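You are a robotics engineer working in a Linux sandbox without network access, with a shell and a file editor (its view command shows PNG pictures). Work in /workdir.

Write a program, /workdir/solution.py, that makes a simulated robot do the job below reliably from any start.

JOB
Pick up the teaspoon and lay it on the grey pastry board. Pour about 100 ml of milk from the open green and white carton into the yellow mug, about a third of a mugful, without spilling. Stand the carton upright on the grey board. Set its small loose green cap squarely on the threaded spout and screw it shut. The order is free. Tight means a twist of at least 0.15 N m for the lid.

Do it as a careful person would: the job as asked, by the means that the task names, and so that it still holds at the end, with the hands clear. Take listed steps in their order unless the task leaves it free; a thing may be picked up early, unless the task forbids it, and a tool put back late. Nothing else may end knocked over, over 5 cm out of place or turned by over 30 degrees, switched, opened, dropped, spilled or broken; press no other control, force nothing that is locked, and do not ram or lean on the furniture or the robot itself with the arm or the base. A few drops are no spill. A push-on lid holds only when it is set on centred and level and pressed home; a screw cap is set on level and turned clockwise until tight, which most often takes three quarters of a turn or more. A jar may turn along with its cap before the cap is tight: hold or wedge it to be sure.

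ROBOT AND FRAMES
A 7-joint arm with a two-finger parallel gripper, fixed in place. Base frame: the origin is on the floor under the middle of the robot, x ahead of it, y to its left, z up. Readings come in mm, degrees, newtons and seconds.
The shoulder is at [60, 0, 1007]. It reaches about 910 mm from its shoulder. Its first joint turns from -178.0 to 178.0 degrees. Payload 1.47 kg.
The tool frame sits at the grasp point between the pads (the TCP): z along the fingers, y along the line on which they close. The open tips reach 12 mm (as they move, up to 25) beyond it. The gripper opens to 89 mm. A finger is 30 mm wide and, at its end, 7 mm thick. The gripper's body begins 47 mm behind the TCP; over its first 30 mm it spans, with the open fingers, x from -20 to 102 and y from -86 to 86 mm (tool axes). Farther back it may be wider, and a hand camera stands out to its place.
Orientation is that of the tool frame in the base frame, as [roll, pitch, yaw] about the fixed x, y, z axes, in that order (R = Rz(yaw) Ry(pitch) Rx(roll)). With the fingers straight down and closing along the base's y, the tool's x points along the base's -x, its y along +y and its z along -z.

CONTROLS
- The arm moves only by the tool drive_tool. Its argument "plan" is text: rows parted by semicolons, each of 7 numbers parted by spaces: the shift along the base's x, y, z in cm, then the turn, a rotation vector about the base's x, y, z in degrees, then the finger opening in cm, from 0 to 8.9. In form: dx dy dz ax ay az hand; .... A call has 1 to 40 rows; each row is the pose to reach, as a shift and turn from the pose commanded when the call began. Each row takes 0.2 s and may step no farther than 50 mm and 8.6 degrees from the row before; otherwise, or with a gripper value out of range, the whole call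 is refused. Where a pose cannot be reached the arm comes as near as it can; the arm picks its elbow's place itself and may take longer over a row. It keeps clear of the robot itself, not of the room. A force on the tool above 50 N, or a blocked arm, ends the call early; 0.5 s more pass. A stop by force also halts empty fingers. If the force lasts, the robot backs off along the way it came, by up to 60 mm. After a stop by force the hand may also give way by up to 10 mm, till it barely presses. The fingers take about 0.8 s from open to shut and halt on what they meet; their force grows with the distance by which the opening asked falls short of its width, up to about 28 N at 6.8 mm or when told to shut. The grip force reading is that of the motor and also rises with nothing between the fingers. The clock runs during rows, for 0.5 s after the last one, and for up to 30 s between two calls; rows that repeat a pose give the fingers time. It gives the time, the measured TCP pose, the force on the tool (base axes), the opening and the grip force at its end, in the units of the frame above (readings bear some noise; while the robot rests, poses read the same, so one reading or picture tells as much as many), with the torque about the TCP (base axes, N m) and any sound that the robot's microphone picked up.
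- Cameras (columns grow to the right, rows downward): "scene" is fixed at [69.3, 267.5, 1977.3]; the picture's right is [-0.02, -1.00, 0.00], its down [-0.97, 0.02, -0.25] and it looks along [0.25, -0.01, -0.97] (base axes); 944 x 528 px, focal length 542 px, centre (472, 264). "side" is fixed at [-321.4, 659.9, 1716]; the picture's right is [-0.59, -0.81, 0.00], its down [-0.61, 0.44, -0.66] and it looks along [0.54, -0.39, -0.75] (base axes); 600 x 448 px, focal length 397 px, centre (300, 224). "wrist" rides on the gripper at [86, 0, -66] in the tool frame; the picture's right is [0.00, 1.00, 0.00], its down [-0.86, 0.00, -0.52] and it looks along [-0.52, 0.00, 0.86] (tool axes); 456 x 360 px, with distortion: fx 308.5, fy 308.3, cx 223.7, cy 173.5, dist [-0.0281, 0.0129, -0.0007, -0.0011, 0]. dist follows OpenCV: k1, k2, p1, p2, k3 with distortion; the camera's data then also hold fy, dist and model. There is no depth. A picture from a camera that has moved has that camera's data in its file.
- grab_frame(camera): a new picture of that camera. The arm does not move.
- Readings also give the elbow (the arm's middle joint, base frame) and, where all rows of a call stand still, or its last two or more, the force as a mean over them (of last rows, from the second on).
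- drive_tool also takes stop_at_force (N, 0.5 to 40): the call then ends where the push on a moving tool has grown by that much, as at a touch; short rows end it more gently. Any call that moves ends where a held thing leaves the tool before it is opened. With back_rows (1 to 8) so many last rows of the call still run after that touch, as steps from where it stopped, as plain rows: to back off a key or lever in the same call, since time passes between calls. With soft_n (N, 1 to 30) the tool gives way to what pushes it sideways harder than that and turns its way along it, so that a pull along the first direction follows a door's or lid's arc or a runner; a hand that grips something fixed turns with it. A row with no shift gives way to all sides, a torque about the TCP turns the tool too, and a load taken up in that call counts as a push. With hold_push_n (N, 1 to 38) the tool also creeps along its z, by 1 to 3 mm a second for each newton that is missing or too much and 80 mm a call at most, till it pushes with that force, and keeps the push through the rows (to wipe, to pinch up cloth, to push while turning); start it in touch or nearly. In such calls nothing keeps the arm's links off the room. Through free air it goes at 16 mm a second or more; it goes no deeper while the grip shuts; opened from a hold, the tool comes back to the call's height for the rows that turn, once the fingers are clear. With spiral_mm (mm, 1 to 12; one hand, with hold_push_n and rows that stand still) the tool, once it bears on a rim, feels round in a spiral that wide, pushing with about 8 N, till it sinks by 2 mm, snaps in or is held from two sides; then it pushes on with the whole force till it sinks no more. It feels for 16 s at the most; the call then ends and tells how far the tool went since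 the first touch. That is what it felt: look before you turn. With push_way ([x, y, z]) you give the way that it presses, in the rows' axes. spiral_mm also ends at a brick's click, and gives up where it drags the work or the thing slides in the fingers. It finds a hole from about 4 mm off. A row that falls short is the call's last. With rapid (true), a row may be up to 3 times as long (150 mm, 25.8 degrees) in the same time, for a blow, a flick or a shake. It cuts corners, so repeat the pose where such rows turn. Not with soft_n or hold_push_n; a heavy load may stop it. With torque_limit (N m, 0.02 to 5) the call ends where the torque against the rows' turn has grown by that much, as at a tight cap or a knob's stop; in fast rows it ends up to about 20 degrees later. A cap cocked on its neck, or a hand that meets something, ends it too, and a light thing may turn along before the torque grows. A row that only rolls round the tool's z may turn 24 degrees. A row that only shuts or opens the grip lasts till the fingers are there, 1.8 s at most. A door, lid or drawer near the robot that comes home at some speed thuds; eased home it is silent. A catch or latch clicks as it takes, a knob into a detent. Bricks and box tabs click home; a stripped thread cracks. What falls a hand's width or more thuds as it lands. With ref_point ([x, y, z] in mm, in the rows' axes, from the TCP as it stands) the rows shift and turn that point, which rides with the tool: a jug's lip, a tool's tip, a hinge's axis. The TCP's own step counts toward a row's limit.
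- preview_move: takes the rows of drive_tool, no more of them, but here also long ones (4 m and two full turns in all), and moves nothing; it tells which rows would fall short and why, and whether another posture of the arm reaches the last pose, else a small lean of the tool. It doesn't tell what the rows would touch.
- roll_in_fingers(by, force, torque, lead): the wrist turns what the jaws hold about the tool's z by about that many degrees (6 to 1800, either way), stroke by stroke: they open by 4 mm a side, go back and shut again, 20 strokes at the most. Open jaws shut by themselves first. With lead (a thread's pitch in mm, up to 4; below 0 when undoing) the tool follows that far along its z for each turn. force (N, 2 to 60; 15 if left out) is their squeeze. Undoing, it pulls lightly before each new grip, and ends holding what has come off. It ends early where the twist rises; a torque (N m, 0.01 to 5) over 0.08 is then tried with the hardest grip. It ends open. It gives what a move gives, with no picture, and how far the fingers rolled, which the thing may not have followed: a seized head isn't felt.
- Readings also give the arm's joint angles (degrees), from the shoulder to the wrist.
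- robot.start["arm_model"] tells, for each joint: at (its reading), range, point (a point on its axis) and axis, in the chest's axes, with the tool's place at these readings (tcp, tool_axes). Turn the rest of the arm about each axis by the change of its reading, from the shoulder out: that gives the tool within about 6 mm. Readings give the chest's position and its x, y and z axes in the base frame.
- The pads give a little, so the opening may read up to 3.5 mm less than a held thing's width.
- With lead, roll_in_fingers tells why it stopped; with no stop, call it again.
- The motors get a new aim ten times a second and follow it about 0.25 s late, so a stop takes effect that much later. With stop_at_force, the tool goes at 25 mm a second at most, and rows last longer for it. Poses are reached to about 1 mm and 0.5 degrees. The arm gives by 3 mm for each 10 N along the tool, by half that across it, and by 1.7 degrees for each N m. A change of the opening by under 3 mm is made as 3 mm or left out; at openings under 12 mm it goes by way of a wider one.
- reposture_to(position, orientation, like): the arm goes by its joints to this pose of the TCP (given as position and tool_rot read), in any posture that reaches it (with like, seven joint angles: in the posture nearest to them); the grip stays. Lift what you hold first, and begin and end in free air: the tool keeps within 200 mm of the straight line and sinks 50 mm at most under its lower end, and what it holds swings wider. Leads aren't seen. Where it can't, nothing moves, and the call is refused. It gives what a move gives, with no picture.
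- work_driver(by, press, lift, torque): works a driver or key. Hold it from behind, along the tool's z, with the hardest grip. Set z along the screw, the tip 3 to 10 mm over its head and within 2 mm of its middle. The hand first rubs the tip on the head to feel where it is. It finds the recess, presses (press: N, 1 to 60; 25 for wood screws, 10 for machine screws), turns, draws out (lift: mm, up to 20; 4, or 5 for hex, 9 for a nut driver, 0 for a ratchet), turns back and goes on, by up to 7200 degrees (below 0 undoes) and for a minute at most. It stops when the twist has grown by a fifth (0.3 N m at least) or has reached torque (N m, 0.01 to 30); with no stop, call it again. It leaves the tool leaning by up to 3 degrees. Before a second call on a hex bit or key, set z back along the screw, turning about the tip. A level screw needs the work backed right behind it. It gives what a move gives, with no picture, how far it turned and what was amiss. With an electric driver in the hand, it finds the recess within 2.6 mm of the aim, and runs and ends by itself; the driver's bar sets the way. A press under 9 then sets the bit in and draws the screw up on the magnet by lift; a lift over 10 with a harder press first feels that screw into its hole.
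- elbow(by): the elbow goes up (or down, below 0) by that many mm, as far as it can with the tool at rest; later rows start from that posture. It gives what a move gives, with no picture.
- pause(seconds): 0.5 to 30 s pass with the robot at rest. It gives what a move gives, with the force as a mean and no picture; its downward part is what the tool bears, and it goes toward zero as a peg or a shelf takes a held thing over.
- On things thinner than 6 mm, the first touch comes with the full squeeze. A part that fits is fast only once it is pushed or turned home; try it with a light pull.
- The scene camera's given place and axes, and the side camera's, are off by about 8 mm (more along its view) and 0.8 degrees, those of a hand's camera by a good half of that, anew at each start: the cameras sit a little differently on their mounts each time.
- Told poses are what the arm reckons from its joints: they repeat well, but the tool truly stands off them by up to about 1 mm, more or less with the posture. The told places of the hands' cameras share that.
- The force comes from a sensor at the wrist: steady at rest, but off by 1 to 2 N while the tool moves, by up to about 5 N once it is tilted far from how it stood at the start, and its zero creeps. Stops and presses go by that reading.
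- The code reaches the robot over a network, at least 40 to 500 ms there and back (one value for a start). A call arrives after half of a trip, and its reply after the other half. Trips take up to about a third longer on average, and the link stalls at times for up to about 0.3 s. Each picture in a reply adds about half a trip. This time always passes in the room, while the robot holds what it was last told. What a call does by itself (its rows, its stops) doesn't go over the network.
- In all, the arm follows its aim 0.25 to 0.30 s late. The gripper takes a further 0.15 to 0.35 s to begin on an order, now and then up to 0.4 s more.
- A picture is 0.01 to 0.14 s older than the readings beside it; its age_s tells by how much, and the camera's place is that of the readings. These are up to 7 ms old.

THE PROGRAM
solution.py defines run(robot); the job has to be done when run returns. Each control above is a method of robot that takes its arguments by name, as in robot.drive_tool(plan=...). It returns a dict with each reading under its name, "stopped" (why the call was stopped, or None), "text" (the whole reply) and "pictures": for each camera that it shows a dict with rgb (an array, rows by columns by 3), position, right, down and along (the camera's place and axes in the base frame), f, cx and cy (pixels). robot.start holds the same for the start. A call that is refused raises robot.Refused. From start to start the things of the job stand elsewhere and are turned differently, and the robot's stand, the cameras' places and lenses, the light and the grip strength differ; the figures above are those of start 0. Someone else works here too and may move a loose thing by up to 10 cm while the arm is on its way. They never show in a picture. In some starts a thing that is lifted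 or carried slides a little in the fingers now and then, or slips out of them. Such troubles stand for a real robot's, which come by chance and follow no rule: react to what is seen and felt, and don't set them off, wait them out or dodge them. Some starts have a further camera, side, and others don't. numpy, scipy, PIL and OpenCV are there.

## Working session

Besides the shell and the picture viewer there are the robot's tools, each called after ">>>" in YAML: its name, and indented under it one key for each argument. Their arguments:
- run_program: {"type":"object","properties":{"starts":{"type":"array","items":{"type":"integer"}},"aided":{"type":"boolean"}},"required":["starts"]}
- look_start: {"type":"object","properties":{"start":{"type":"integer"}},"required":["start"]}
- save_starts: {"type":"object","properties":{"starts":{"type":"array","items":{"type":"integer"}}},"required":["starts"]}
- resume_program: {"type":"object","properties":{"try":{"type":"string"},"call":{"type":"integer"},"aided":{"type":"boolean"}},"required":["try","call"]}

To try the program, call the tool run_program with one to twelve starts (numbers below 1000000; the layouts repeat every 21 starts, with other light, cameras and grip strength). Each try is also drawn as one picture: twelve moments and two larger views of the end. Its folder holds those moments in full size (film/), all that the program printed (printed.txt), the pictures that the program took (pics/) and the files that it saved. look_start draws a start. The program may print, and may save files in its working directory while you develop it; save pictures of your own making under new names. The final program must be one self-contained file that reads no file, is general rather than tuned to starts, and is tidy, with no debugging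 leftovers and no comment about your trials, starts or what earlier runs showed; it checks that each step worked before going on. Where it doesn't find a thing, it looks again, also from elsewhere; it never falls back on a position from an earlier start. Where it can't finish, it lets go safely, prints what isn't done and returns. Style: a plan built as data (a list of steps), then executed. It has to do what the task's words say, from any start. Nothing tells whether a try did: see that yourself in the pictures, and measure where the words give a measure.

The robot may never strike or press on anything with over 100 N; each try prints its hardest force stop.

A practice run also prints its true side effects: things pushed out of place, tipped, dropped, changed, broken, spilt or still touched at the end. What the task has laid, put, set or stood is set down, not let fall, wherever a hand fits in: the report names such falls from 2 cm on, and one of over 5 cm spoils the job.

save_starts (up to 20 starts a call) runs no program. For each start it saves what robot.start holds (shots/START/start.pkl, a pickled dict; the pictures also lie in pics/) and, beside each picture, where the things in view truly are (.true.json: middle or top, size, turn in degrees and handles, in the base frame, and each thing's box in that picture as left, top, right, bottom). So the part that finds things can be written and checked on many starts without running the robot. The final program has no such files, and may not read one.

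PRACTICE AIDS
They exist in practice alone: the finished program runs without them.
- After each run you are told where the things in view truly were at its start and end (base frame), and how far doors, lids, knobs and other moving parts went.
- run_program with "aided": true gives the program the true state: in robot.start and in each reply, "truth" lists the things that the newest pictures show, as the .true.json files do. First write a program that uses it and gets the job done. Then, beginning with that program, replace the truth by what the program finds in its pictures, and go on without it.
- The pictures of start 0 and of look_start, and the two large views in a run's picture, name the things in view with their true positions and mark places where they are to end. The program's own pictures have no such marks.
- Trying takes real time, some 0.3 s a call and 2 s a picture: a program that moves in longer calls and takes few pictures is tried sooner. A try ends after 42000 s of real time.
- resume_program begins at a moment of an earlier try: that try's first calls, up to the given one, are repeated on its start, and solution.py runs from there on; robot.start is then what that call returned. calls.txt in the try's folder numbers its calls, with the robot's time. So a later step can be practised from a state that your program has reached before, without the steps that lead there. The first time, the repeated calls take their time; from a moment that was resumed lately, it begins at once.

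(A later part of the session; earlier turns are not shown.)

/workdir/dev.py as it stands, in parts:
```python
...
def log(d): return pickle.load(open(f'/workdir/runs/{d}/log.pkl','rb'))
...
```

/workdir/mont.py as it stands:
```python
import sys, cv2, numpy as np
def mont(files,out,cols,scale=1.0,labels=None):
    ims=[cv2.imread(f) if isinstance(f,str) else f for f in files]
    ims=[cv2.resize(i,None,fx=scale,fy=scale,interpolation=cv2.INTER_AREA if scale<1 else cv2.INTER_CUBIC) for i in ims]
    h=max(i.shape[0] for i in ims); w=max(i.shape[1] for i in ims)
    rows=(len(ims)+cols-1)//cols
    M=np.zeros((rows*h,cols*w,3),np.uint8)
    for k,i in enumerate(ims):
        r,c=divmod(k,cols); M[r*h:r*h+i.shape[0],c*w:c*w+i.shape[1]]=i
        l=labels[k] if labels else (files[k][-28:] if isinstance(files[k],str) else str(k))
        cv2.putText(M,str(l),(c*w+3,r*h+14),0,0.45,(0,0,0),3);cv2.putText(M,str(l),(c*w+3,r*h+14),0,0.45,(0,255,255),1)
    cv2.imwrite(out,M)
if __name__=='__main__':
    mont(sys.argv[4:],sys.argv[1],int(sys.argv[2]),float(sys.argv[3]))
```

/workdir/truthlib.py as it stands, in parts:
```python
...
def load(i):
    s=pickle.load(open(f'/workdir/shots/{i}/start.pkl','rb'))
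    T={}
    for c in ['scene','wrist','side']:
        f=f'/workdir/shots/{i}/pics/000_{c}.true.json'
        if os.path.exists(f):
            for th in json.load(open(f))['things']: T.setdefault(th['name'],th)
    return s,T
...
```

```bash
cd /workdir; sed -n 1,380p src/e_job.py
```

```text
# ---------------------------------------------------------------- the job

# Views of the worktop: the point looked at (along, across), the distance, the hand's turn and its lean.
SURVEY = [((400, 20), 480, 90, 31), ((420, 190), 500, 90, 45), ((400, 0), 450, 0, 15), ((400, 30), 450, 170, 5)]
SEARCH = SURVEY + [((330, -40), 520, 90, 31), ((480, 40), 520, 60, 35), ((170, 0), 500, 90, 31),
                   ((-100, 0), 500, 90, 31)]

# Where the cap is aimed at each touch, from the spout's axis as it was last seen, along the tool's x and y.
CAP_AIMS = [(-1.5, 0)] + 3 * [(0, 0), (0, 0), (-0.5, 0), (0.5, 0), (0, 0.5), (0, -0.5)]


class Job:
    """What is known of the scene, and the steps that change it. A step that fails may be run again."""

    def __init__(self, robot):
        self.robot = robot
        self.arm = Arm(robot)
        self.correction = np.zeros(6)
        self.worktop_pictures = []
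        self.board = self.along = None
        self.carton = self.printed = self.mug = self.spoon = self.cap = None
        self.spoon_set_down = False
        self.carton_weights = []
        self.milk = 0.0
        self.cap_turned = None
        self.put_back = None

    # ---- places and looking

    def place(self, along, across, z):
        return at_height(self.board + along * heading(self.along) + across * heading(self.along + 90), z)

    def on_site(self, points):
        return (points - self.board) @ heading(self.along + np.array([0, 90])).T

    def on_board(self, point, margin=0.0):
        return (np.abs(self.on_site(point)) < np.array([BOARD_LENGTH, BOARD_WIDTH]) / 2 - margin).all()

    def floor_at(self, point):
        return BOARD_TOP if self.on_board(point) else WORKTOP

    def gaps(self, points, boxes):
        """How far each point is beside or above the nearest of these rounded boxes."""
        sites = self.on_site(points)
        return np.min([np.maximum(np.linalg.norm(np.maximum(np.abs(sites - middle) - half, 0), axis=-1) - rounding,
                                  points[..., 2] - top) for middle, half, rounding, top in boxes], 0)

    def on_open_worktop(self, points):
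        sites = self.on_site(points)
        inside = ((sites > WORKTOP_CORNERS[0]) & (sites < WORKTOP_CORNERS[1])).all(-1)
        return inside & (self.gaps(points, FIXTURES) > 20)

    def clearance(self, position, axes):
        """How far the hand, in this pose, keeps from all that is known to stand on the worktop."""
        boxes = list(FIXTURES)
        if self.mug is not None:
            boxes += [(self.on_site(self.mug), 0, MUG_RADIUS, MUG_RIM),
                      (self.on_site(self.mug) + (55, 0), (15, 0), 8, MUG_RIM)]
        if self.carton:
            boxes += [(self.on_site(self.carton[0]), 0, 1.42 * CARTON_HALF, BOARD_TOP + CARTON_HEIGHT)]
        return np.min(self.gaps(position + HAND_BALLS[:, :3] @ axes.T, boxes) - HAND_BALLS[:, 3])

    def freest_axes(self, position, azimuths):
        """The hand straight down, in the first of these directions that leaves it room enough."""
        axes = max(map(hand_axes, azimuths), key=lambda axes: min(self.clearance(position, axes), 25))
        if self.clearance(position, axes) < 0:
            raise Failed("there is no room for the hand")
        return axes

    def view(self):
        return View(self.arm.picture(), self.correction)

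    def camera_pose(self, target, distance, azimuth, lean):
        axes = hand_axes(azimuth, lean)
        return self.arm.pulled_in(target - axes @ (distance * CAMERA_SIGHT + CAMERA_PLACE), axes), axes

    def travel(self, position, axes, step=45.0):
        """Go to a pose; a long or narrow way leads over everything that stands on the worktop."""
        if (level_distance(position, self.arm.position) > 90
                or min(self.clearance(*pose) for pose in self.arm.line(position, axes, 20, 10)) < 10):
            self.arm.rise(CLEAR_HEIGHT)
            if position[2] < CLEAR_HEIGHT:
                self.arm.move(self.arm.pulled_in(at_height(position, CLEAR_HEIGHT), axes), axes, step)
        self.arm.move(position, axes, step)

    def look(self, target, distance, azimuth=None, lean=CAMERA_LEAN, keep=False):
        """Aim the empty hand's camera at the target, from as near as there is room.
        Kept pictures serve to calibrate it."""
        azimuth = self.arm.outward(target) if azimuth is None else azimuth
        poses = [self.camera_pose(target, distance + more, azimuth, lean) for more in range(0, 400, 30)]
        self.arm.opening = OPEN
        self.travel(*next((pose for pose in poses if self.clearance(*pose) > 25), poses[-1]))
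        picture = self.arm.picture()
        if keep:
            self.worktop_pictures.append(picture)
        return View(picture, self.correction)

    def search(self, name, finder):
        """Look from one place after another until the finder, given a view and its aim, has a result."""
        for spot, distance, hand_turn, lean in SEARCH:
            target = self.place(*spot, WORKTOP)
            found = finder(self.look(target, distance, self.along + hand_turn, lean), target)
            if found is not None:
                return found
        raise Failed(f"the {name} is nowhere in sight")

    def calibrate(self):
        correction = calibrate_hand_camera(self.worktop_pictures[-8:], self.place(370, 50, WORKTOP))
        if correction is None:
            raise Failed("the hand camera's pictures of the worktop do not agree")
        self.correction = correction

    def let_go(self):
        """Set down whatever is held and lift the hand clear."""
        put_back, self.put_back = self.put_back, None
        if put_back:
            put_back()
        self.arm.rise(CLEAR_HEIGHT)

    def set_down(self, expected, step, force):
        """Lower the held thing until it stands. A touch felt too high up has to come a second time."""
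        touched = np.inf
        for _ in range(4):
            if not self.arm.lower_to_touch(expected - 16, step, force):
                return
            height = self.arm.position[2]
            if height < expected + 6 or height > touched - 4:
                return
            touched = height

    # ---- the board and the first survey

    def overviews(self):
        yield from (View(self.robot.start["pictures"][name]) for name in self.fixed_cameras())
        for azimuth in (0, 40, 80, -40, -80):
            target = at_height(self.arm.shoulder + 450 * heading(azimuth), WORKTOP)
            self.arm.unfold(*self.camera_pose(target, 560, azimuth, CAMERA_LEAN))
            yield self.view()

    def fixed_cameras(self):
        return [name for name in ("scene", "side") if name in self.robot.start["pictures"]]

    def locate_board(self):
        self.arm.rise(WORKTOP + 435)
        for view in self.overviews():
            score, middle, along = find_board(view, self.arm.shoulder + 250 * heading(0), 600, range(0, 180, 5))
            if score < 0.6:
                continue
            along = nearest_angle(along, self.arm.outward(middle) - 90, 180)
            self.arm.unfold(*self.camera_pose(middle + 40 * heading(along), 520, along + 90, CAMERA_LEAN))
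            picture = self.arm.picture()
            score, middle, along = find_board(View(picture), middle, 100, along + np.arange(-10, 11))
            if score > 1.1:
                self.board, self.along, self.worktop_pictures = middle, along, [picture]
                return
        raise Failed("the board is nowhere in sight")

    def survey(self):
        del self.worktop_pictures[1:]
        for spot, distance, hand_turn, lean in SURVEY:
            self.look(self.place(*spot, WORKTOP), distance, self.along + hand_turn, lean, keep=True)
        self.calibrate()
        views = [View(picture, self.correction) for picture in self.worktop_pictures]
        _, self.board, self.along = find_board(views[0], self.board, 30, self.along + np.arange(-4, 5))
        middle = self.place(400, 50, WORKTOP)
        for view in views[1:]:
            self.carton = self.carton or find_carton(view, middle, 280, WORKTOP)
            self.mug = find_mug(view, middle, 280) if self.mug is None else self.mug
            self.cap = find_cap(view, middle, 280, WORKTOP) if self.cap is None else self.cap
        if self.carton:
            self.printed = printed_side(views, *self.carton)

    # ---- the carton, from above

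    def hover_over_carton(self):
        """Hold the open hand over the carton, squared to it, and see that it is there."""
        self.arm.opening = OPEN
        for _ in range(5):
            self.carton = self.carton or self.search(
                "carton", lambda view, target: find_carton(view, target, 300, WORKTOP))
            foot, side = self.carton
            azimuth = nearest_angle(side, self.arm.outward(foot), 90)
            hover = at_height(foot, CLEAR_HEIGHT)
            lean = next((angle for angle in (30, 40, 50)
                         if self.arm.within_reach(hover + 10 * UP, hand_axes(azimuth, angle))), 60)
            self.travel(hover, hand_axes(azimuth, lean))
            self.carton = find_carton(self.view(), foot, 130, self.floor_at(foot))
            if self.carton and level_distance(self.carton[0], foot) < 10:
                return self.carton[0], nearest_angle(self.carton[1], azimuth, 90), lean
        raise Failed("the carton cannot be made out from above")

    def carton_is_placed(self):
        foot, side = self.carton
        return (level_distance(foot, self.place(*CARTON_PLACE, 0)) < 35
                and abs(nearest_angle(side - self.along - SIDE_GRIP_TURN, 0, 90)) < 15)

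    def stand_carton(self):
        """Take the carton by its top and stand it on the board, a printed face toward the later side grip."""
        arm = self.arm
        foot, azimuth, lean = self.hover_over_carton()
        if self.carton_is_placed():
            return
        axes = hand_axes(azimuth, lean)
        arm.move(at_height(foot, CLEAR_HEIGHT), axes)
        self.put_back = lambda: self.release_carton_top(None)
        arm.move(foot + TOP_GRIP_HEIGHT * UP, step=12, stop_at_force=6)
        empty = arm.weigh()
        self.put_back = lambda: self.release_carton_top(self.floor_at(arm.position))
        arm.grip(CARTON_OPENING)
        arm.move(arm.position + 60 * UP, step=15)
        weight = arm.weigh() - empty
        if weight < 1.5:
            self.put_back = lambda: self.release_carton_top(None)
            raise Failed("the carton did not come up")
        self.carton_weights.append(weight)

        carrying = WORKTOP + 355
        goal = self.place(*CARTON_PLACE, carrying)
        faces_print = self.printed is None or abs(nearest_angle(self.printed - azimuth, 0, 180)) < 45
        goal_azimuth = self.along + SIDE_GRIP_TURN + (0 if faces_print else 90)
        self.carton, self.printed = None, self.along + SIDE_GRIP_TURN
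        arm.move(at_height(foot, CLEAR_HEIGHT), step=25)
        arm.move(arm.pulled_in(at_height(foot, carrying), axes), step=25)
        along, across = self.on_site(arm.position)
        if across > 10:
            arm.move(self.place(along, 0, carrying), step=30)
        arm.move(goal, hand_axes(goal_azimuth, lean), step=30, spin=6)
        self.let_go()
        self.carton = at_height(goal, BOARD_TOP), goal_azimuth
        self.hover_over_carton()
        if not self.carton_is_placed():
            raise Failed("the carton does not stand where it should")

    def release_carton_top(self, floor):
        if floor is not None:
            standing = floor + TOP_GRIP_HEIGHT
            self.arm.move(at_height(self.arm.position, min(self.arm.position[2], standing + 40)), step=25)
            self.set_down(standing, 4, 3)
        self.arm.grip(OPEN)

    # ---- the spoon

    def look_into_mug(self):
        """Measure the mug from straight above, and return that view."""
        for _ in range(4):
            if self.mug is None:
                self.mug = self.search("mug", lambda view, target: find_mug(view, target, 300))
            expected = self.mug
            view = self.look(expected, 190, keep=True)
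            self.mug = find_mug(view, expected, 130)
            if self.mug is not None and level_distance(self.mug, expected) < 15:
                return view
            self.worktop_pictures.pop()
        raise Failed("the mug cannot be made out from above")

    def sight_spoon(self, near, half):
        """The spoon that lies flat near this point, seen from straight above."""
        z = self.floor_at(near) + 5
        return find_spoon(self.look(at_height(near, z), 230), near, half, z, self.on_open_worktop)

    def spoon_is_laid(self):
        middle, direction = self.spoon
        return middle[2] < MUG_RIM and all(
            self.on_board(middle + end * heading(direction)) for end in (-SPOON_HALF, SPOON_HALF))

    def stray_spoon(self, view, target):
        found = find_spoon(view, target, 220, WORKTOP + 5, self.on_open_worktop)
        return found and self.sight_spoon(found[0], 25)

    def lay_spoon(self):
        arm = self.arm
        self.spoon = find_spoon(self.look_into_mug(), self.mug, 50, MUG_RIM + 7)
        on_mug = self.spoon is not None
        if not on_mug:
            self.spoon = self.sight_spoon(self.place(*SPOON_PLACE, 0), 80) or self.search("spoon", self.stray_spoon)
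            if self.spoon_set_down and self.spoon_is_laid():
                return
        self.spoon_set_down = False
        middle, direction = self.spoon
        azimuth = nearest_angle(direction, self.along + 150, 180)
        arm.opening = SPOON_OPENING
        if on_mug:
            shift = np.clip((self.mug - middle) @ heading(direction), -20, 20)
            grasp = at_height(middle + shift * heading(direction), MUG_RIM + TIP_REACH - 2.5)
            self.travel(grasp + 70 * UP, hand_axes(azimuth))
            seen = spot_mug(self.view(), self.mug, 40)
            if seen is None or level_distance(seen, self.mug) > 6:
                raise Failed("the mug is no longer where it was")
        else:
            grasp = at_height(middle, self.floor_at(middle) + TIP_REACH + 1)
            self.travel(grasp + 70 * UP, self.freest_axes(grasp, (azimuth, azimuth + 180)))
        arm.move(grasp + 25 * UP)
        arm.move(grasp, step=6, stop_at_force=3)
        self.put_back = lambda: self.release_small(grasp[2], SPOON_OPENING)
        arm.grip(SHUT)
        self.lift_small("spoon", 3, 14, SPOON_OPENING)

        laid = self.place(*SPOON_PLACE, BOARD_TOP + TIP_REACH)
        self.put_back = lambda: self.release_small(laid[2], SPOON_OPENING, laid)
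        self.travel(laid + 30 * UP, hand_axes(self.along + 180), step=35)
        self.spoon_set_down = arm.width > 2
        self.let_go()
        self.check_spoon(laid, 60)

    def check_spoon(self, near, half):
        found = self.sight_spoon(near, half)
        self.spoon = found or self.spoon
        if not (found and self.spoon_set_down and self.spoon_is_laid()):
            raise Failed("the spoon has not been laid on the board")

    def lift_small(self, name, least, most, opening):
        """Lift the spoon or the cap a little, if the fingers' opening shows that they hold it."""
        for lift in (0, 45):
            if lift:
                self.arm.follow(self.arm.line(self.arm.position + lift * UP, self.arm.axes, 12, 8))
            if not least < self.arm.width < most:
                if self.arm.width < least:
                    self.put_back = lambda: self.arm.grip(opening)
                raise Failed(f"the {name} is not in the fingers")

    def release_small(self, height, opening, place=None):
        if self.arm.width > 2:
            if place is not None:
                self.travel(at_height(place, height + 25), self.arm.axes, step=35)
            self.set_down(height, 2.5, 2.5)
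        self.arm.grip(opening)

    # ---- the milk

    def pour_milk(self):
        if self.milk >= MILK_LEAST:
            return
        if find_spoon(self.look_into_mug(), self.mug, 30, MUG_RIM + 7) and self.milk == 0:
            self.lay_spoon()
            self.look_into_mug()
        self.calibrate()
        self.mug = find_mug(View(self.worktop_pictures[-1], self.correction), self.mug, 15)
        if self.mug is None:
            raise Failed("the mug cannot be made out from above")
        self.stand_carton()
        before = self.milk
        by_flow, by_weight = Pour(self).run(MILK_WANTED - before)
        self.let_go()
        self.look_into_mug()
        by_level = milk_volume(self.look(self.mug, 150, lean=12), self.mug)
        if by_level is not None:
            self.milk = np.median([before + by_flow, before + by_weight, by_level])
        print(f"milk in the mug: about {self.milk:.0f} ml")
        DEBUG.append(('milk',by_flow,by_weight,by_level))
        if self.milk < MILK_LEAST:
            raise Failed("there is too little milk in the mug")

    # ---- the cap

    def centre_from_both_sides(self, point, z, roll, finder):
        """The mean of two sightings half a turn apart, which is free of the camera's errors.
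        The hand ends over the point with its last joint at the given angle."""
        sightings = []
        for wanted in (roll - 180 * np.sign(roll), roll):
            self.arm.move(at_height(point, z), turn(UP, self.arm.roll - wanted) @ self.upright_axes())
            found = finder(self.view())
            if found is None or level_distance(found, point) > 12:
                return None
            sightings.append(found)
        return np.mean(sightings, 0) if level_distance(*sightings) < 6 else None

    def upright_axes(self):
        return hand_axes(azimuth_of(self.arm.axes[:, 1]) + 90)

    def pick_up_cap(self):
        arm = self.arm
        if self.cap is None:
            self.cap = self.search("cap", lambda view, target: find_cap(view, target, 260, WORKTOP))
        expected, self.cap = self.cap, None
        floor = self.floor_at(expected)
        cap = find_cap(self.look(at_height(expected, floor), 260), expected, 130, floor)
        if cap is None or not self.on_open_worktop(cap):
            raise Failed("the cap is no longer where it was")
        grasp = at_height(cap, floor + TIP_REACH + 1.5)
```

```bash
cd /workdir; sed -n 380,702p src/e_job.py; cat dev.py
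```

```text
        grasp = at_height(cap, floor + TIP_REACH + 1.5)
        axes = self.freest_axes(grasp, [arm.outward(cap) + sign * angle
                                        for angle in range(30, 151, 10) for sign in (1, -1)])
        height = next((z for z in range(int(floor) + 125, int(CLEAR_HEIGHT), 30)
                       if all(self.clearance(at_height(cap, z), hand_axes(azimuth)) > 20
                              for azimuth in range(0, 360, 30))), CLEAR_HEIGHT)
        arm.opening = CAP_OPENING
        self.travel(at_height(cap, height), axes)
        self.cap = self.centre_from_both_sides(cap, height, arm.roll, lambda view: find_cap(view, cap, 60, floor))
        if self.cap is None:
            raise Failed("the cap is no longer where it was")
        grasp = at_height(self.cap, grasp[2])
        arm.move(grasp + 45 * UP)
        seen = find_cap(self.view(), grasp, 40, floor)
        if seen is None or level_distance(seen, grasp) > 4:
            raise Failed("the cap is no longer where it was")
        arm.move(grasp + 15 * UP)
        arm.move(grasp, step=4, stop_at_force=3)
        self.put_back = lambda: self.release_small(grasp[2], CAP_OPENING, grasp)
        arm.grip(SHUT)
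        self.lift_small("cap", 23, 30, CAP_OPENING)

    def set_cap_on(self):
        arm = self.arm
        if self.cap_turned is not None:
            return
        self.hover_over_carton()
        if not self.on_board(self.carton[0], 50):
            self.stand_carton()
        self.pick_up_cap()
        foot = self.spout_foot()
        self.seat_cap(foot)
        self.cap_turned, self.carton = 0.0, (at_height(arm.position, foot[2]), self.carton[1])
        self.put_back = lambda: arm.grip(CAP_OPENING)
        self.cap_turned += arm.twist(150, 8, press=8, torque=0.1)[0]
        self.let_go()

    def seat_cap(self, foot):
        """Touch the spout lightly and correct by what the camera sees, until the cap sinks over it."""
        arm = self.arm
        axes = self.upright_axes()
        on_flange = foot[2] + FLANGE_HEIGHT + TIP_REACH
        centred = at_height(foot, on_flange + 27)
        for aim in CAP_AIMS:
            arm.move(centred + axes[:, :2] @ aim, axes, step=12)
            if not (23 < arm.width < 30 and arm.lower_to_touch(on_flange - 3, 2, 3)):
                raise Failed("the cap did not meet the spout")
            offset, sunk = cap_offset(self.view(), foot)
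            if sunk:
                return
            touched = arm.position
            arm.move(touched + 7 * UP, step=10)
            if touched[2] < on_flange + 5:
                raise Failed("the cap has slid up in the fingers")
            centred = at_height(centred if offset is None else touched - offset, touched[2] + 7)
        raise Failed("the cap does not go over the spout")

    def spout_foot(self):
        """With the cap in hand, find the carton's axis and wind the hand back for screwing."""
        def finder(view):
            found = find_carton(view, self.arm.position, 130, BOARD_TOP)
            self.carton = found or self.carton
            return found and found[0]

        for _ in range(3):
            foot = self.carton[0]
            self.travel(at_height(foot, CLEAR_HEIGHT + 5), hand_axes(self.arm.outward(foot) - 20), step=35)
            foot = self.centre_from_both_sides(foot, CLEAR_HEIGHT + 5, -155, finder)
            if foot is not None:
                return foot
        raise Failed("the spout cannot be made out")

    def tighten_cap(self):
        """Grip the cap anew, clear of the carton, and turn it while pressing the carton onto the board.
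        A cap that binds early is turned back until it sits square."""
        reseated = False
        for _ in range(6):
            self.grip_cap_on_spout()
            press = CAP_PRESS + (7 if self.cap_turned > 450 else 0)
            turned, tight = self.arm.twist(200, 5, press, CAP_TORQUE)
            self.cap_turned += turned
            if tight and self.cap_turned < 190 and not reseated:
                self.arm.twist(-self.cap_turned - 30, 8, press / 2, 2 * CAP_TORQUE)
                self.cap_turned, reseated, tight = 0.0, True, False
            self.let_go()
            if tight:
                return
        raise Failed("the cap does not come tight")

    def sight_capped_carton(self):
        foot = self.carton[0]
        view = self.look(foot + CARTON_HEIGHT * UP, 170)
        if find_carton(view, foot, 130, foot[2]):
            self.cap_turned = self.cap = None
            raise Failed("the cap is not on the spout")
        found = find_capped_carton(view, foot, 130, foot[2])
        if found is None:
            raise Failed("the capped carton cannot be made out")
        if level_distance(found, foot) > 3:
            self.carton = found, self.carton[1]

    def grip_cap_on_spout(self):
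        arm = self.arm
        self.sight_capped_carton()
        foot = self.carton[0]
        grasp = foot + (CARTON_HEIGHT + TIP_REACH - 4.5) * UP
        arm.opening = CAP_OPENING
        arm.move(grasp + 35 * UP, hand_axes(arm.outward(foot) + 100))
        self.put_back = lambda: arm.grip(CAP_OPENING)
        arm.move(grasp, step=8, stop_at_force=4)
        arm.grip(SHUT)
        if not 23 < arm.width < 30:
            raise Failed("the cap is not in the fingers")

    def screw_cap(self):
        self.set_cap_on()
        self.tighten_cap()

    def check_all(self):
        try:
            self.check_spoon(self.spoon[0], 110)
        except Failed:
            self.lay_spoon()
        self.sight_capped_carton()
        if not self.on_board(self.carton[0], 35):
            raise Failed("the carton does not stand on the board")
        self.arm.rise(CLEAR_HEIGHT + 90)


class Pour:
    """One pour: the side grip, the tipping over the mug, and the way back."""

    def __init__(self, job):
        self.job, self.arm = job, job.arm
        self.foot, side = job.carton
        self.azimuth = nearest_angle(side, job.along + SIDE_GRIP_TURN, 90)
        self.slide = np.zeros(4)
        self.print = None
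        self.tilt = 0.0

    def held(self, grip_point, axes):
        """The tool's pose that puts the carton's axis through the point, however it has slid in the fingers."""
        turned = axes @ turn([0, 1, 0], -self.slide[3])
        return grip_point - SIDE_GRIP_SHORT * axes[:, 2] - turned @ self.slide[:3], turned

    def standing(self, lift=0.0, back=0.0):
        point = self.foot + (SIDE_GRIP_HEIGHT + lift) * UP - back * heading(self.azimuth)
        return self.held(point, hand_axes(self.azimuth, 90))

    def tipped(self, tilt, lift=0.0):
        """The lip a little short of the mug's middle, as low as the carton's underside allows."""
        across = heading(self.job.along + 90)
        tip = turn(heading(self.job.along), -tilt)
        lip = tip @ ((CARTON_HEIGHT - SIDE_GRIP_HEIGHT) * UP + SPOUT_RADIUS * across)
        underside = (np.linspace(0, CARTON_ROOF + 1, 50)[:, None] * UP - SIDE_GRIP_HEIGHT * UP
                     + CARTON_HALF * across) @ tip.T - lip
        short = 14.0
        floor = np.where(underside @ across - short > -MUG_RADIUS - 11, MUG_RIM + 7, WORKTOP + 25)
        lip_place = at_height(self.job.mug - short * across, np.max(floor - underside[:, 2]) + lift)
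        return self.held(lip_place - lip, tip @ hand_axes(self.job.along, 90))

    def staged(self):
        return at_height(self.tipped(70)[0], WORKTOP + 185), self.held(self.foot, hand_axes(self.job.along, 90))[1]

    def track(self):
        slide = self.print.slide(self.job.view(), self.arm.position, self.arm.axes)
        if slide is None or np.abs(slide).max() > 16:
            raise Failed("the carton has slid too far in the fingers")
        moved, self.slide = np.abs(slide - self.slide).max() > 1.5, slide
        return moved

    def tip_to(self, tilt, rows, wait=0):
        path = [self.tipped(self.tilt)] * wait + [self.tipped(self.tilt + share * (tilt - self.tilt))
                                                  for share in eased(rows)]
        self.tilt = tilt
        stop = self.arm.follow(path)
        if stop:
            raise Failed(f"the tipping was stopped ({stop})")

    def run(self, amount):
        """Pour so many ml. Returns the amount as measured during the flow, and as weighed afterwards."""
        job, arm = self.job, self.arm
        position, axes = self.standing(back=105)
        arm.move(at_height(position, CLEAR_HEIGHT), hand_axes(self.azimuth, 50))
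        arm.move(position + 90 * UP, axes)
        arm.move(position)
        before = {name: View(arm.picture(name)) for name in job.fixed_cameras()}
        job.put_back = self.withdraw
        arm.move(self.standing(back=45)[0], step=25)
        arm.move(self.standing()[0], step=10, stop_at_force=5)
        empty = arm.weigh()
        arm.grip(CARTON_OPENING)
        self.print = Print(job.view(), arm.position, arm.axes)
        job.put_back = self.stand_again
        arm.move(self.standing(lift=45)[0], step=12)
        full = arm.weigh()
        if full - empty < 1.2:
            raise Failed("the carton did not come up")
        self.track()
        job.carton_weights.append(full - empty)
        onset = self.onset(np.mean(job.carton_weights))

        arm.move(*self.staged(), step=25, spin=4)
        shifts = (mug_shift(view, View(arm.picture(name)), job.mug) for name, view in before.items())
        if next((shift for shift in shifts if shift is not None), 0) > 6:
            raise Failed("the mug has been moved")
        self.track()
        self.tilt = min(onset - 15, 72)
        arm.move(*self.tipped(self.tilt, lift=15), step=10, spin=5)
        self.track()
        arm.move(*self.tipped(self.tilt), step=6, spin=2)
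        self.tip_to(onset - 7, 8)
        while self.track():
            self.tip_to(self.tilt, 3)
        job.carton_weights = []
        by_flow = self.flow(amount, onset)
        self.right_carton()
        return by_flow, (full - arm.weigh()) * ML_PER_NEWTON

    @staticmethod
    def onset(weight):
        """The tilt at which the milk reaches the lip, from the carton's shape."""
        milk = (weight - EMPTY_CARTON_WEIGHT) * ML_PER_NEWTON
        return np.interp(milk, [150, 340, 480, 640, 770, 835, 900], [97, 91, 86, 81, 76, 71, 61])

    def flow(self, amount, onset):
        """Tip further whenever the stream thins. The force sensor shifts with every move, so the flow
        is read from the loss of weight during each hold and carried over the short moves between."""
        job, arm = self.job, self.arm
        before, earlier, tilt, rows = job.milk, 0.0, onset, 8
        while tilt < 125:
            self.tip_to(tilt, rows)
            began, readings = arm.reading["clock"] - 0.7, []
            while True:
                load = arm.weigh(0.5) * ML_PER_NEWTON
                readings.append((arm.reading["clock"], load))
                if len(readings) < 3:
                    continue
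                clocks, loads = np.array(readings).T
                rate = -np.polyfit(clocks, loads, 1)[0]
                latest = -np.polyfit(clocks[-3:], loads[-3:], 1)[0]
                rate = rate if earlier > 0 or rate > 1.2 else 0.0
                poured = earlier + rate * (clocks[-1] - began)
                job.milk = before + poured
                wait = (amount - poured) / max(latest, 1.0) - 0.8
                DEBUG.append(('flow',tilt,clocks[-1],loads[-1],rate,latest,poured))
                if wait < 2:
                    wait = max(wait, 0)
                    self.tip_to(tilt - 13, 4, wait=round(wait / 0.2))
                    job.milk += max(latest, 0) * (wait + 0.8)
                    return job.milk - before
                if latest < 6 or len(readings) > 8:
                    break
            earlier = poured + rate * 0.7
            tilt, rows = tilt + np.clip((min(10, 3 + (amount - poured) / 5) - latest) / 4.5, 0.6, 2.0), 4
        raise Failed("the carton has run dry")

    def right_carton(self):
        """From wherever the carton is, bring it upright over its place."""
        if self.tilt:
            if self.tilt > 78:
                self.tip_to(min(self.tilt - 5, 78), 4)
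            self.arm.hold_still(3)
            self.arm.move(*self.staged(), step=10, spin=5)
            self.tilt = 0.0
        if level_distance(self.arm.position, self.foot) > 40:
            self.arm.move(self.standing(lift=73)[0], self.standing()[1], step=25, spin=4)
            self.arm.move(*self.standing(lift=45), step=15)

    def stand_again(self):
        self.right_carton()
        slide = self.print.slide(self.job.view(), self.arm.position, self.arm.axes)
        if slide is not None:
            self.slide = slide
            self.arm.move(*self.standing(lift=25), step=12, spin=3)
        self.job.set_down(self.standing()[0][2], 4, 2.5)
        self.withdraw()

    def withdraw(self):
        arm = self.arm
        arm.grip(OPEN)
        backed = at_height(self.foot - 112 * heading(self.azimuth), arm.position[2])
        arm.move(arm.position - 60 * heading(self.azimuth), step=20)
        arm.move(at_height(backed, self.foot[2] + 195), hand_axes(self.azimuth, 90))
        arm.move(at_height(backed, CLEAR_HEIGHT), hand_axes(self.azimuth, 50))
        arm.move(at_height(self.foot, CLEAR_HEIGHT), hand_axes(self.azimuth + 45, CAMERA_LEAN))


# The steps in their order: what each does, the method that does it, and how often it may be tried.
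PLAN = [
    ("find the board", Job.locate_board, 2),
    ("survey the worktop", Job.survey, 2),
    ("stand the carton on the board", Job.stand_carton, 5),
    ("lay the spoon on the board", Job.lay_spoon, 5),
    ("pour the milk", Job.pour_milk, 6),
    ("screw the cap on", Job.screw_cap, 6),
    ("check the result", Job.check_all, 2),
]


def carry_out(job, name, step, tries):
    """Run a step until it has worked. After each try, whatever is held is set down."""
    for _ in range(tries):
        worked = True
        for action in (step, Job.let_go):
            try:
                action(job)
            except (Failed, job.robot.Refused) as trouble:
                print(f"{name}: {trouble}")
                worked = False
        if worked:
            return True
    return False


def run(robot):
    warnings.filterwarnings("ignore", message="Gimbal lock")
    job = Job(robot)
    for index, (name, step, tries) in enumerate(PLAN):
        if not carry_out(job, name, step, tries):
            print("not done: " + "; ".join(entry[0] for entry in PLAN[index:]))
            return
    print("all done")
import pickle, numpy as np, glob, cv2
from scipy.spatial.transform import Rotation as Rot
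from mont import mont
np.set_printoptions(precision=1,suppress=True,linewidth=170)
def pics(d):
    out=[]
    with open(f'/workdir/runs/{d}/pics.pkl','rb') as f:
        while True:
            try: out.append(pickle.load(f))
            except EOFError: return out
def tag(P,t,c='wrist'): return [p for p in P if p['tag']==t and p['cam']==c]
def log(d): return pickle.load(open(f'/workdir/runs/{d}/log.pkl','rb'))
def bgr(p): return p['rgb'][...,::-1].copy()
RUNS=sorted([d.split('/')[-1] for d in glob.glob('/workdir/runs/01[01]_start*') if not d.endswith('.png')],key=lambda s:int(s.split('start')[1]))
def sheet(t,out,k=-1,cols=4,scale=1.0,cam='wrist',runs=None):
    L=[(d,tag(pics(d),t,cam)) for d in runs or RUNS]; L=[(d,p[k]) for d,p in L if p]
    mont([bgr(p) for d,p in L],out,cols,scale,[d+' '+t for d,p in L])
def fix_of(d):
    import per
    P=[p for p in pics(d) if p['cam']=='wrist' and ('survey' in p['tag'] or 'locate_board' in p['tag'] or 'look_into' in p['tag'])][:7]
    T=P[1]['truth']; ua=T['mug']['yaw']; c=per.at_height(np.array(T['pastry board']['centre'])+370*per.heading(ua)+50*per.heading(ua+90),845)
    return per.calibrate_hand_camera(P,c)
```

```bash
cd /workdir; cat runs/020_start20/printed.txt | head -40; python3 - <<'E'
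from dev import *
for d,a,b in (('020_start20',1,40),('020_start12',1,50)):
    print(d)
    for l in log(d):
        r=l['r']
        if a<=l['n']<=b and 'position' in r:
            print(l['n'],l['k'][:6],'<'.join(l['stack'].split('<')[:3])[:40],np.array(r['position']).round(),np.array(r['tool_rot']).round(),np.array(r['joint angles']).round(),np.array(r['elbow']).round(),(r['stopped'] or '')[:30])
E
```

```text
  !! moved milk carton [-1.  0. -4.] call 35 move<lay_spoon
  stop 35 move<lay_spoon stopped in row 2: the arm was blocked (forearm on something outside); the commanded pose is now the measured o
lay the spoon on the board: the hand did not get where it was sent (stopped in row 2: the arm was blocked (forearm on something outside); the commanded pose is now the measured one)
  !! moved milk carton [1. 0. 4.] call 36 move<rise<let_go
  stop 41 move<lay_spoon stopped in row 2: the arm was blocked (forearm on something outside); the commanded pose is now the measured o
lay the spoon on the board: the hand did not get where it was sent (stopped in row 2: the arm was blocked (forearm on something outside); the commanded pose is now the measured one)
  !! moved milk carton [-2.  0. -4.] call 47 move<lay_spoon
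  !! moved milk carton [ 2. -1.  4.] call 48 move<lay_spoon
  stop 48 move<lay_spoon stopped in row 5: the arm was blocked (forearm on something outside); the commanded pose is now the measured o
lay the spoon on the board: the hand did not get where it was sent (stopped in row 5: the arm was blocked (forearm on something outside); the commanded pose is now the measured one)
lay the spoon on the board: the hand did not get where it was sent (out of reach)
  stop 68 move<travel<look<look_into_mug<lay_spoon stopped in row 4: the arm was blocked (forearm on something outside); the commanded pose is now the measured o
lay the spoon on the board: the hand did not get where it was sent (stopped in row 4: the arm was blocked (forearm on something outside); the commanded pose is now the measured one)
[69 189s] lay the spoon on the board FAILED carton [-0.4  0.4] mug [-0.6 -1.3] spoon [ 396.6 -328.5] 
not done: lay the spoon on the board; pour the milk; screw the cap on; check the result
020_start20
1 drive_ move<rise<locate_board [ 174.  357. 1280.] [ 180.    0. -180.] [  70.   -5.    2.   68.    0.  117. -108.] [  68.   26. 1303.] 
2 repost unfold<locate_board [ 221.  364. 1271.] [-180.  -31.   40.] [ 84. -28.  -5. 103. -22.  81.  39.] [  56.  -92. 1290.] 
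4 drive_ move<travel<look [ 493.  136. 1224.] [180. -31.  42.] [ 85. -42. -45. 107. -28.  72.  -2.] [  83. -169. 1251.] 
6 drive_ move<travel<look [ 563.  170. 1223.] [180. -45.  42.] [ 92. -40. -56. 110. -31.  50.  -2.] [ 109. -165. 1250.] 
8 drive_ move<travel<look [ 547.  104. 1191.] [180. -16. -48.] [ 66.   4. -49.  80. -11.  91.  64.] [ 118.   31. 1297.] 
10 drive_ move<travel<look [ 467.  268. 1177.] [-180.   -5.  122.] [ 76.  10. -52.  74.  13. 100. -96.] [ 121.   69. 1290.] 
12 drive_ move<travel<hover_over_carton [ 664.  251. 1149.] [-180.  -30.   14.] [ 76.  28. -72.  80.  30.  61.  -8.] [ 144.  137. 1257.] 
14 drive_ move<stand_carton [ 662.  250. 1150.] [-180.  -30.   13.] [ 78.  28. -73.  82.  30.  59.  -7.] [ 140.  137. 1259.] 
15 drive_ move<stand_carton [ 663.  250. 1042.] [-180.  -30.   13.] [ 81.  30. -69.  98.  35.  43. -11.] [ 134.  151. 1253.] 
16 pause weigh<stand_carton [ 663.  250. 1042.] [-180.  -30.   13.] [ 81.  30. -69.  98.  35.  43. -11.] [ 134.  151. 1253.] 
17 drive_ hold_still<grip<stand_carton [ 663.  250. 1043.] [-180.  -30.   13.] [ 81.  30. -69.  98.  35.  43. -11.] [ 134.  151. 1253.] 
18 drive_ move<stand_carton [ 663.  251. 1102.] [-180.  -30.   13.] [ 81.  28. -73.  90.  32.  52.  -8.] [ 133.  143. 1258.] 
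19 pause weigh<stand_carton [ 663.  250. 1102.] [-180.  -30.   13.] [ 81.  28. -73.  90.  32.  52.  -8.] [ 133.  143. 1258.] 
20 drive_ move<stand_carton [ 662.  249. 1150.] [-180.  -30.   13.] [ 78.  27. -72.  82.  30.  59.  -7.] [ 140.  136. 1260.] 
21 drive_ move<stand_carton [ 664.  250. 1200.] [-180.  -30.   13.] [ 72.  29. -71.  70.  31.  69.  -6.] [ 157.  135. 1254.] 
22 drive_ move<stand_carton [ 524.  124. 1200.] [-180.  -30.   13.] [ 132.   32. -136.  109.   32.   67.  -21.] [   2.  117. 1274.] 
23 drive_ move<stand_carton [ 329.  319. 1201.] [180. -30. -28.] [ 111.   83. -146.   91.   56.  119.   23.] [ -14.  277. 1087.] 
24 drive_ move<release_carton_top<let_go [ 329.  319. 1089.] [180. -30. -28.] [ 116.  101. -141.  111.   63.  115.   23.] [-42. 279. 992.] 
25 drive_ lower_to_touch<set_down<release_carton_t [ 329.  319. 1051.] [180. -30. -28.] [ 119.  106. -138.  116.   66.  113.   24.] [-51. 273. 963.] stopped in row 12: the force o
26 drive_ hold_still<grip<release_carton_top [ 329.  319. 1051.] [180. -30. -28.] [ 119.  106. -138.  116.   66.  113.   24.] [-51. 273. 963.] 
27 drive_ move<rise<let_go [ 329.  318. 1150.] [180. -30. -28.] [ 114.   91. -144.  101.   58.  116.   22.] [ -31.  281. 1045.] 
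28 drive_ move<travel<hover_over_carton [ 329.  319. 1150.] [180. -30.  62.] [ 112.   85. -148.  121.   85.  126.  -66.] [ -20.  278. 1077.] 
30 drive_ move<travel<look [ 560.  160. 1150.] [-180.  -31.   18.] [  80.   78. -134.  106.   88.  108.  -46.] [ 144.  269. 1102.] 
31 drive_ move<travel<look [ 559.  162. 1017.] [180. -31.  18.] [  89.   94. -123.  126.   99.  100.  -49.] [ 109.  293. 1018.] 
33 drive_ move<travel<lay_spoon [ 597.  173. 1021.] [180.  -0. 136.] [  64.   78. -118.   80.   82.  119. -156.] [ 224.  233. 1092.] 
35 drive_ move<lay_spoon [598. 170. 992.] [178.  -0. 135.] [  66.   82. -117.   86.   84.  117. -158.] [ 218.  244. 1073.] stopped in row 2: the arm was 
36 drive_ move<rise<let_go [ 598.  170. 1148.] [179.  -0. 135.] [  51.   61. -118.   52.   82.  128. -146.] [ 250.  160. 1171.] 
37 drive_ move<travel<look [ 559.  160. 1018.] [180. -31.  18.] [  88.   94. -123.  125.   99.  100.  -49.] [ 112.  293. 1017.] 
39 drive_ move<travel<lay_spoon [ 597.  172. 1021.] [-180.   -0.  136.] [  64.   78. -118.   80.   82.  119. -157.] [ 225.  233. 1091.] 
020_start12
1 drive_ move<rise<locate_board [ 301.  250. 1280.] [-180.    0. -180.] [  46.  -10.    0.   74.   -0.  116. -134.] [  59.   -1. 1305.] 
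2 repost unfold<locate_board [ 205.  365. 1271.] [180. -31.  45.] [ 82. -30.  -3. 105. -19.  79.  34.] [  50.  -99. 1288.] 
4 drive_ move<travel<look [ 504.  134. 1224.] [180. -31.  44.] [ 83. -38. -47. 105. -23.  71.  -8.] [  80. -154. 1261.] 
6 drive_ move<travel<look [ 572.  171. 1223.] [-180.  -45.   44.] [ 91. -36. -58. 108. -23.  49.  -9.] [ 107. -150. 1260.] 
8 drive_ move<travel<look [ 559.  105. 1191.] [180. -15. -46.] [ 63.   7. -48.  77.  -9.  91.  60.] [ 126.   42. 1294.] 
10 drive_ move<travel<look [ 473.  266. 1175.] [180.  -5. 124.] [ 68.  10. -45.  73.  12. 100. -98.] [ 127.   68. 1289.] 
12 drive_ move<travel<hover_over_carton [ 625.  292. 1150.] [180. -30.  14.] [ 82.  18. -64.  86.  13.  56.   6.] [ 122.  107. 1278.] 
14 drive_ move<stand_carton [ 623.  291. 1150.] [-180.  -30.   14.] [ 83.  18. -64.  87.  13.  55.   6.] [ 120.  104. 1279.] 
15 drive_ move<stand_carton [ 624.  290. 1041.] [-180.  -30.   14.] [ 84.  19. -62. 103.  16.  38.   4.] [ 119.  115. 1275.] 
16 pause weigh<stand_carton [ 624.  290. 1041.] [-180.  -30.   14.] [ 84.  19. -62. 103.  16.  38.   4.] [ 119.  115. 1275.] 
17 drive_ hold_still<grip<stand_carton [ 624.  291. 1042.] [-180.  -30.   14.] [ 84.  19. -62. 103.  16.  39.   4.] [ 119.  115. 1275.] 
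18 drive_ move<stand_carton [ 625.  290. 1102.] [-180.  -30.   14.] [ 84.  17. -63.  95.  13.  48.   6.] [ 118.  104. 1280.] 
19 pause weigh<stand_carton [ 625.  290. 1102.] [-180.  -30.   14.] [ 84.  17. -63.  95.  13.  48.   6.] [ 118.  104. 1280.] 
20 drive_ move<stand_carton [ 624.  291. 1149.] [-180.  -30.   14.] [ 83.  18. -65.  87.  14.  56.   5.] [ 120.  106. 1278.] 
21 drive_ move<stand_carton [ 624.  291. 1200.] [-180.  -30.   14.] [ 78.  20. -62.  75.  16.  65.   5.] [ 131.  110. 1274.] 
22 drive_ move<stand_carton [ 498.  168. 1200.] [-179.  -30.   14.] [ 84. -34. -42. 110. -38.  71.  33.] [  82. -134. 1272.] 
23 drive_ move<stand_carton [ 328.  322. 1200.] [180. -30.  64.] [104. -43. -35. 117. -28.  70.   9.] [ 131. -155. 1251.] 
24 drive_ move<release_carton_top<let_go [ 328.  321. 1089.] [180. -30.  64.] [101. -47. -41. 136. -35.  55.  12.] [ 130. -179. 1235.] 
25 drive_ lower_to_touch<set_down<release_carton_t [ 328.  321. 1050.] [180. -30.  64.] [100. -47. -44. 142. -38.  49.  13.] [ 129. -179. 1235.] stopped in row 13: the force o
26 drive_ hold_still<grip<release_carton_top [ 328.  321. 1050.] [180. -30.  64.] [100. -47. -44. 142. -38.  49.  13.] [ 129. -179. 1235.] 
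27 drive_ move<rise<let_go [ 328.  321. 1150.] [180. -30.  64.] [103. -46. -37. 126. -31.  63.  11.] [ 131. -169. 1241.] 
28 drive_ move<travel<hover_over_carton [ 329.  322. 1150.] [180. -30.  64.] [103. -46. -37. 126. -31.  63.  11.] [ 132. -168. 1242.] 
30 drive_ move<rise<let_go [ 329.  322. 1150.] [180. -30.  64.] [103. -46. -37. 126. -31.  63.  11.] [ 132. -168. 1242.] 
31 drive_ move<rise<travel [ 329.  322. 1150.] [180. -30.  64.] [103. -46. -37. 126. -31.  63.  11.] [ 132. -168. 1242.] 
32 drive_ move<travel<look [ 562.  160. 1150.] [-180.  -31.   17.] [ 91. -30. -57. 111. -37.  58.  25.] [ 106. -121. 1275.] 
33 drive_ move<travel<look [ 561.  160. 1017.] [180. -31.  18.] [ 91. -27. -68. 129. -45.  37.  32.] [ 110. -115. 1277.] 
35 drive_ move<travel<lay_spoon [ 598.  173. 1022.] [-180.   -0.  136.] [144. -50. -91.  82. -50.  95. -89.] [ 275.  -89. 1193.] 
37 drive_ move<lay_spoon [598. 171. 977.] [-180.   -0.  136.] [142. -53. -93.  88. -52.  90. -87.] [ 277. -103. 1182.] 
38 drive_ move<lay_spoon [598. 172. 950.] [-180.   -0.  136.] [142. -54. -94.  91. -54.  87. -86.] [ 281. -109. 1175.] 
39 drive_ hold_still<grip<lay_spoon [598. 172. 951.] [-180.   -0.  136.] [142. -54. -94.  91. -54.  87. -86.] [ 281. -109. 1175.] 
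40 drive_ lift_small<lay_spoon [598. 173. 995.] [-180.   -0.  136.] [143. -52. -92.  85. -51.  92. -88.] [ 276.  -97. 1187.] 
41 drive_ move<rise<travel [ 588.  169. 1150.] [-180.   -0.  136.] [158. -43. -94.  54. -48. 113. -96.] [ 269.  -26. 1218.] 
42 drive_ move<travel<lay_spoon [ 263.  440. 1149.] [-180.    0.  134.] [175. -21. -91.  81. -22.  98. -54.] [ 171.   44. 1280.] 
43 drive_ move<rise<travel [ 263.  440. 1151.] [180.   0. 134.] [176. -21. -91.  81. -22.  98. -54.] [ 171.   44. 1280.] 
44 drive_ move<travel<release_small [ 262.  441. 1151.] [180.   0. 134.] [176. -19. -94.  81. -20.  97. -55.] [ 163.   45. 1283.] 
45 drive_ move<travel<look [ 560.  160. 1150.] [180. -31.  18.] [ 86. -27. -54. 112. -34.  56.  23.] [  94. -110. 1282.] 
46 drive_ move<travel<look [ 561.  160. 1018.] [180. -31.  18.] [ 86. -24. -64. 129. -40.  35.  28.] [ 101.  -99. 1285.] 
48 drive_ move<rise<travel [ 560.  160. 1150.] [-180.  -31.   18.] [ 87. -27. -55. 111. -34.  57.  23.] [  97. -110. 1281.] 
49 drive_ move<travel<look [ 183.  460. 1150.] [180. -31.  75.] [112. -27. -29. 121. -21.  53.  15.] [ 118.  -77. 1289.] 
50 drive_ move<travel<look [184. 458. 985.] [-180.  -31.   75.] [109. -21. -34. 143. -25.  25.  18.] [ 108.  -50. 1297.] 
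```

```bash
cd /workdir; python3 - <<'E'
from dev import *
import collections
L=log('020_start4'); import pickle
st=pickle.load(open('shots/0/start.pkl','rb')); print(st['arm_model'])
for d in sorted(glob.glob('runs/020_start*/'),key=lambda s:int(s.split('start')[1][:-1])):
    d=d.split('/')[1]; S=collections.OrderedDict()
    for l in log(d):
        r=l['r']
        if 'position' not in r: continue
        s=l['stack']
        k='pour' if any(a in s for a in('run<','stand_again','right_carton','withdraw')) else 'cap' if 'cap' in s else 'spoon' if 'spoon' in s else 'stand' if 'carton' in s else 'other'
        S.setdefault(k,[]).append([r['elbow'][2]]+list(r['joint angles']))
    print(d,' | '.join('%s ez %.0f J1 %.0f..%.0f J3 %.0f..%.0f'%(k,np.min(v,0)[0],np.min(v,0)[1],np.max(v,0)[1],np.min(v,0)[3],np.max(v,0)[3]) for k,v in S.items() if k!='other'))
E
```

```text
{'at': [90.09, -37.19, -42.81, 91.39, -26.98, 115.11, -138.55], 'range': [[-175.0, 175.0], [-116.0, 118.0], [-175.0, 175.0], [-3.0, 181.0], [-175.0, 175.0], [-95.0, 178.0], [-175.0, 175.0]], 'point': [[60.0, 0.0, 0.0], [60.0, 0.0, 0.0], [60.3, -177.1, 233.4], [95.9, -146.4, 256.7], [329.6, 13.4, 464.5], [329.6, 13.4, 464.5], [386.5, 63.7, 367.4]], 'axis': [[0.0, 0.0, 1.0], [-1.0, -0.0015, 0.0], [0.0009, -0.6044, 0.7967], [-0.7344, 0.5403, 0.4107], [0.6785, 0.5999, 0.424], [-0.6623, 0.7492, -0.0001], [-0.0002, -0.0004, -1.0]], 'slides': [False, False, False, False, False, False, False], 'tcp': [386.5, 63.6, 217.6], 'tool_axes': [[-1.0, -0.0005, 0.0002], [-0.0005, 1.0, -0.0004], [-0.0002, -0.0004, -1.0]]}
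020_start4 stand ez 1236 J1 26..61 J3 -35..35 | spoon ez 1258 J1 34..78 J3 -28..5 | pour ez 1234 J1 8..67 J3 0..71 | cap ez 1251 J1 38..76 J3 -46..-0
020_start6 stand ez 1282 J1 34..56 J3 -14..-6 | spoon ez 1260 J1 31..80 J3 -21..11 | pour ez 1236 J1 11..70 J3 -2..69 | cap ez 1248 J1 42..82 J3 -53..-2
020_start12 stand ez 1235 J1 78..104 J3 -65..-32 | spoon ez 1175 J1 86..175 J3 -94..-12 | pour ez 1239 J1 37..73 J3 -5..32 | cap ez 1239 J1 48..99 J3 -68..-10
020_start13 stand ez 1281 J1 13..50 J3 -6..45 | spoon ez 1261 J1 26..76 J3 -15..18 | pour ez 1233 J1 9..68 J3 0..70 | cap ez 1250 J1 38..76 J3 -45..-0
020_start15 stand ez 1272 J1 13..43 J3 -9..3 | spoon ez 1254 J1 16..62 J3 -7..26 | pour ez 1241 J1 12..56 J3 -0..61 | cap ez 1258 J1 22..64 J3 -26..9
020_start16 stand ez 1279 J1 31..63 J3 -21..31 | spoon ez 1256 J1 38..80 J3 -32..7 | pour ez 1229 J1 13..62 J3 4..67 | cap ez 1254 J1 33..69 J3 -36..5
020_start17 stand ez 1271 J1 6..46 J3 -3..50 | spoon ez 1261 J1 24..70 J3 -12..23 | pour ez 1229 J1 6..67 J3 2..73 | cap ez 1254 J1 36..70 J3 -40..4
020_start18 stand ez 1276 J1 8..40 J3 -21..6 | spoon ez 1254 J1 15..60 J3 -4..29 | pour ez 1243 J1 12..56 J3 -1..60 | cap ez 1255 J1 6..64 J3 -38..10
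020_start19 stand ez 1219 J1 40..73 J3 -41..13 | spoon ez 1214 J1 31..75 J3 -42..22 | pour ez 1218 J1 7..49 J3 12..59 | cap ez 1278 J1 1..44 J3 -2..24
020_start20 stand ez 963 J1 72..132 J3 -148..-69 | spoon ez 910 J1 54..122 J3 -145..-110
020_start21 stand ez 1282 J1 51..70 J3 -23..-3 | spoon ez 1265 J1 38..84 J3 -29..23 | pour ez 1193 J1 13..64 J3 18..69 | cap ez 1245 J1 20..57 J3 -21..20
020_start22 stand ez 1277 J1 21..59 J3 -18..39 | spoon ez 1260 J1 33..78 J3 -23..11 | pour ez 1227 J1 12..62 J3 4..68 | cap ez 1255 J1 32..69 J3 -33..5
```

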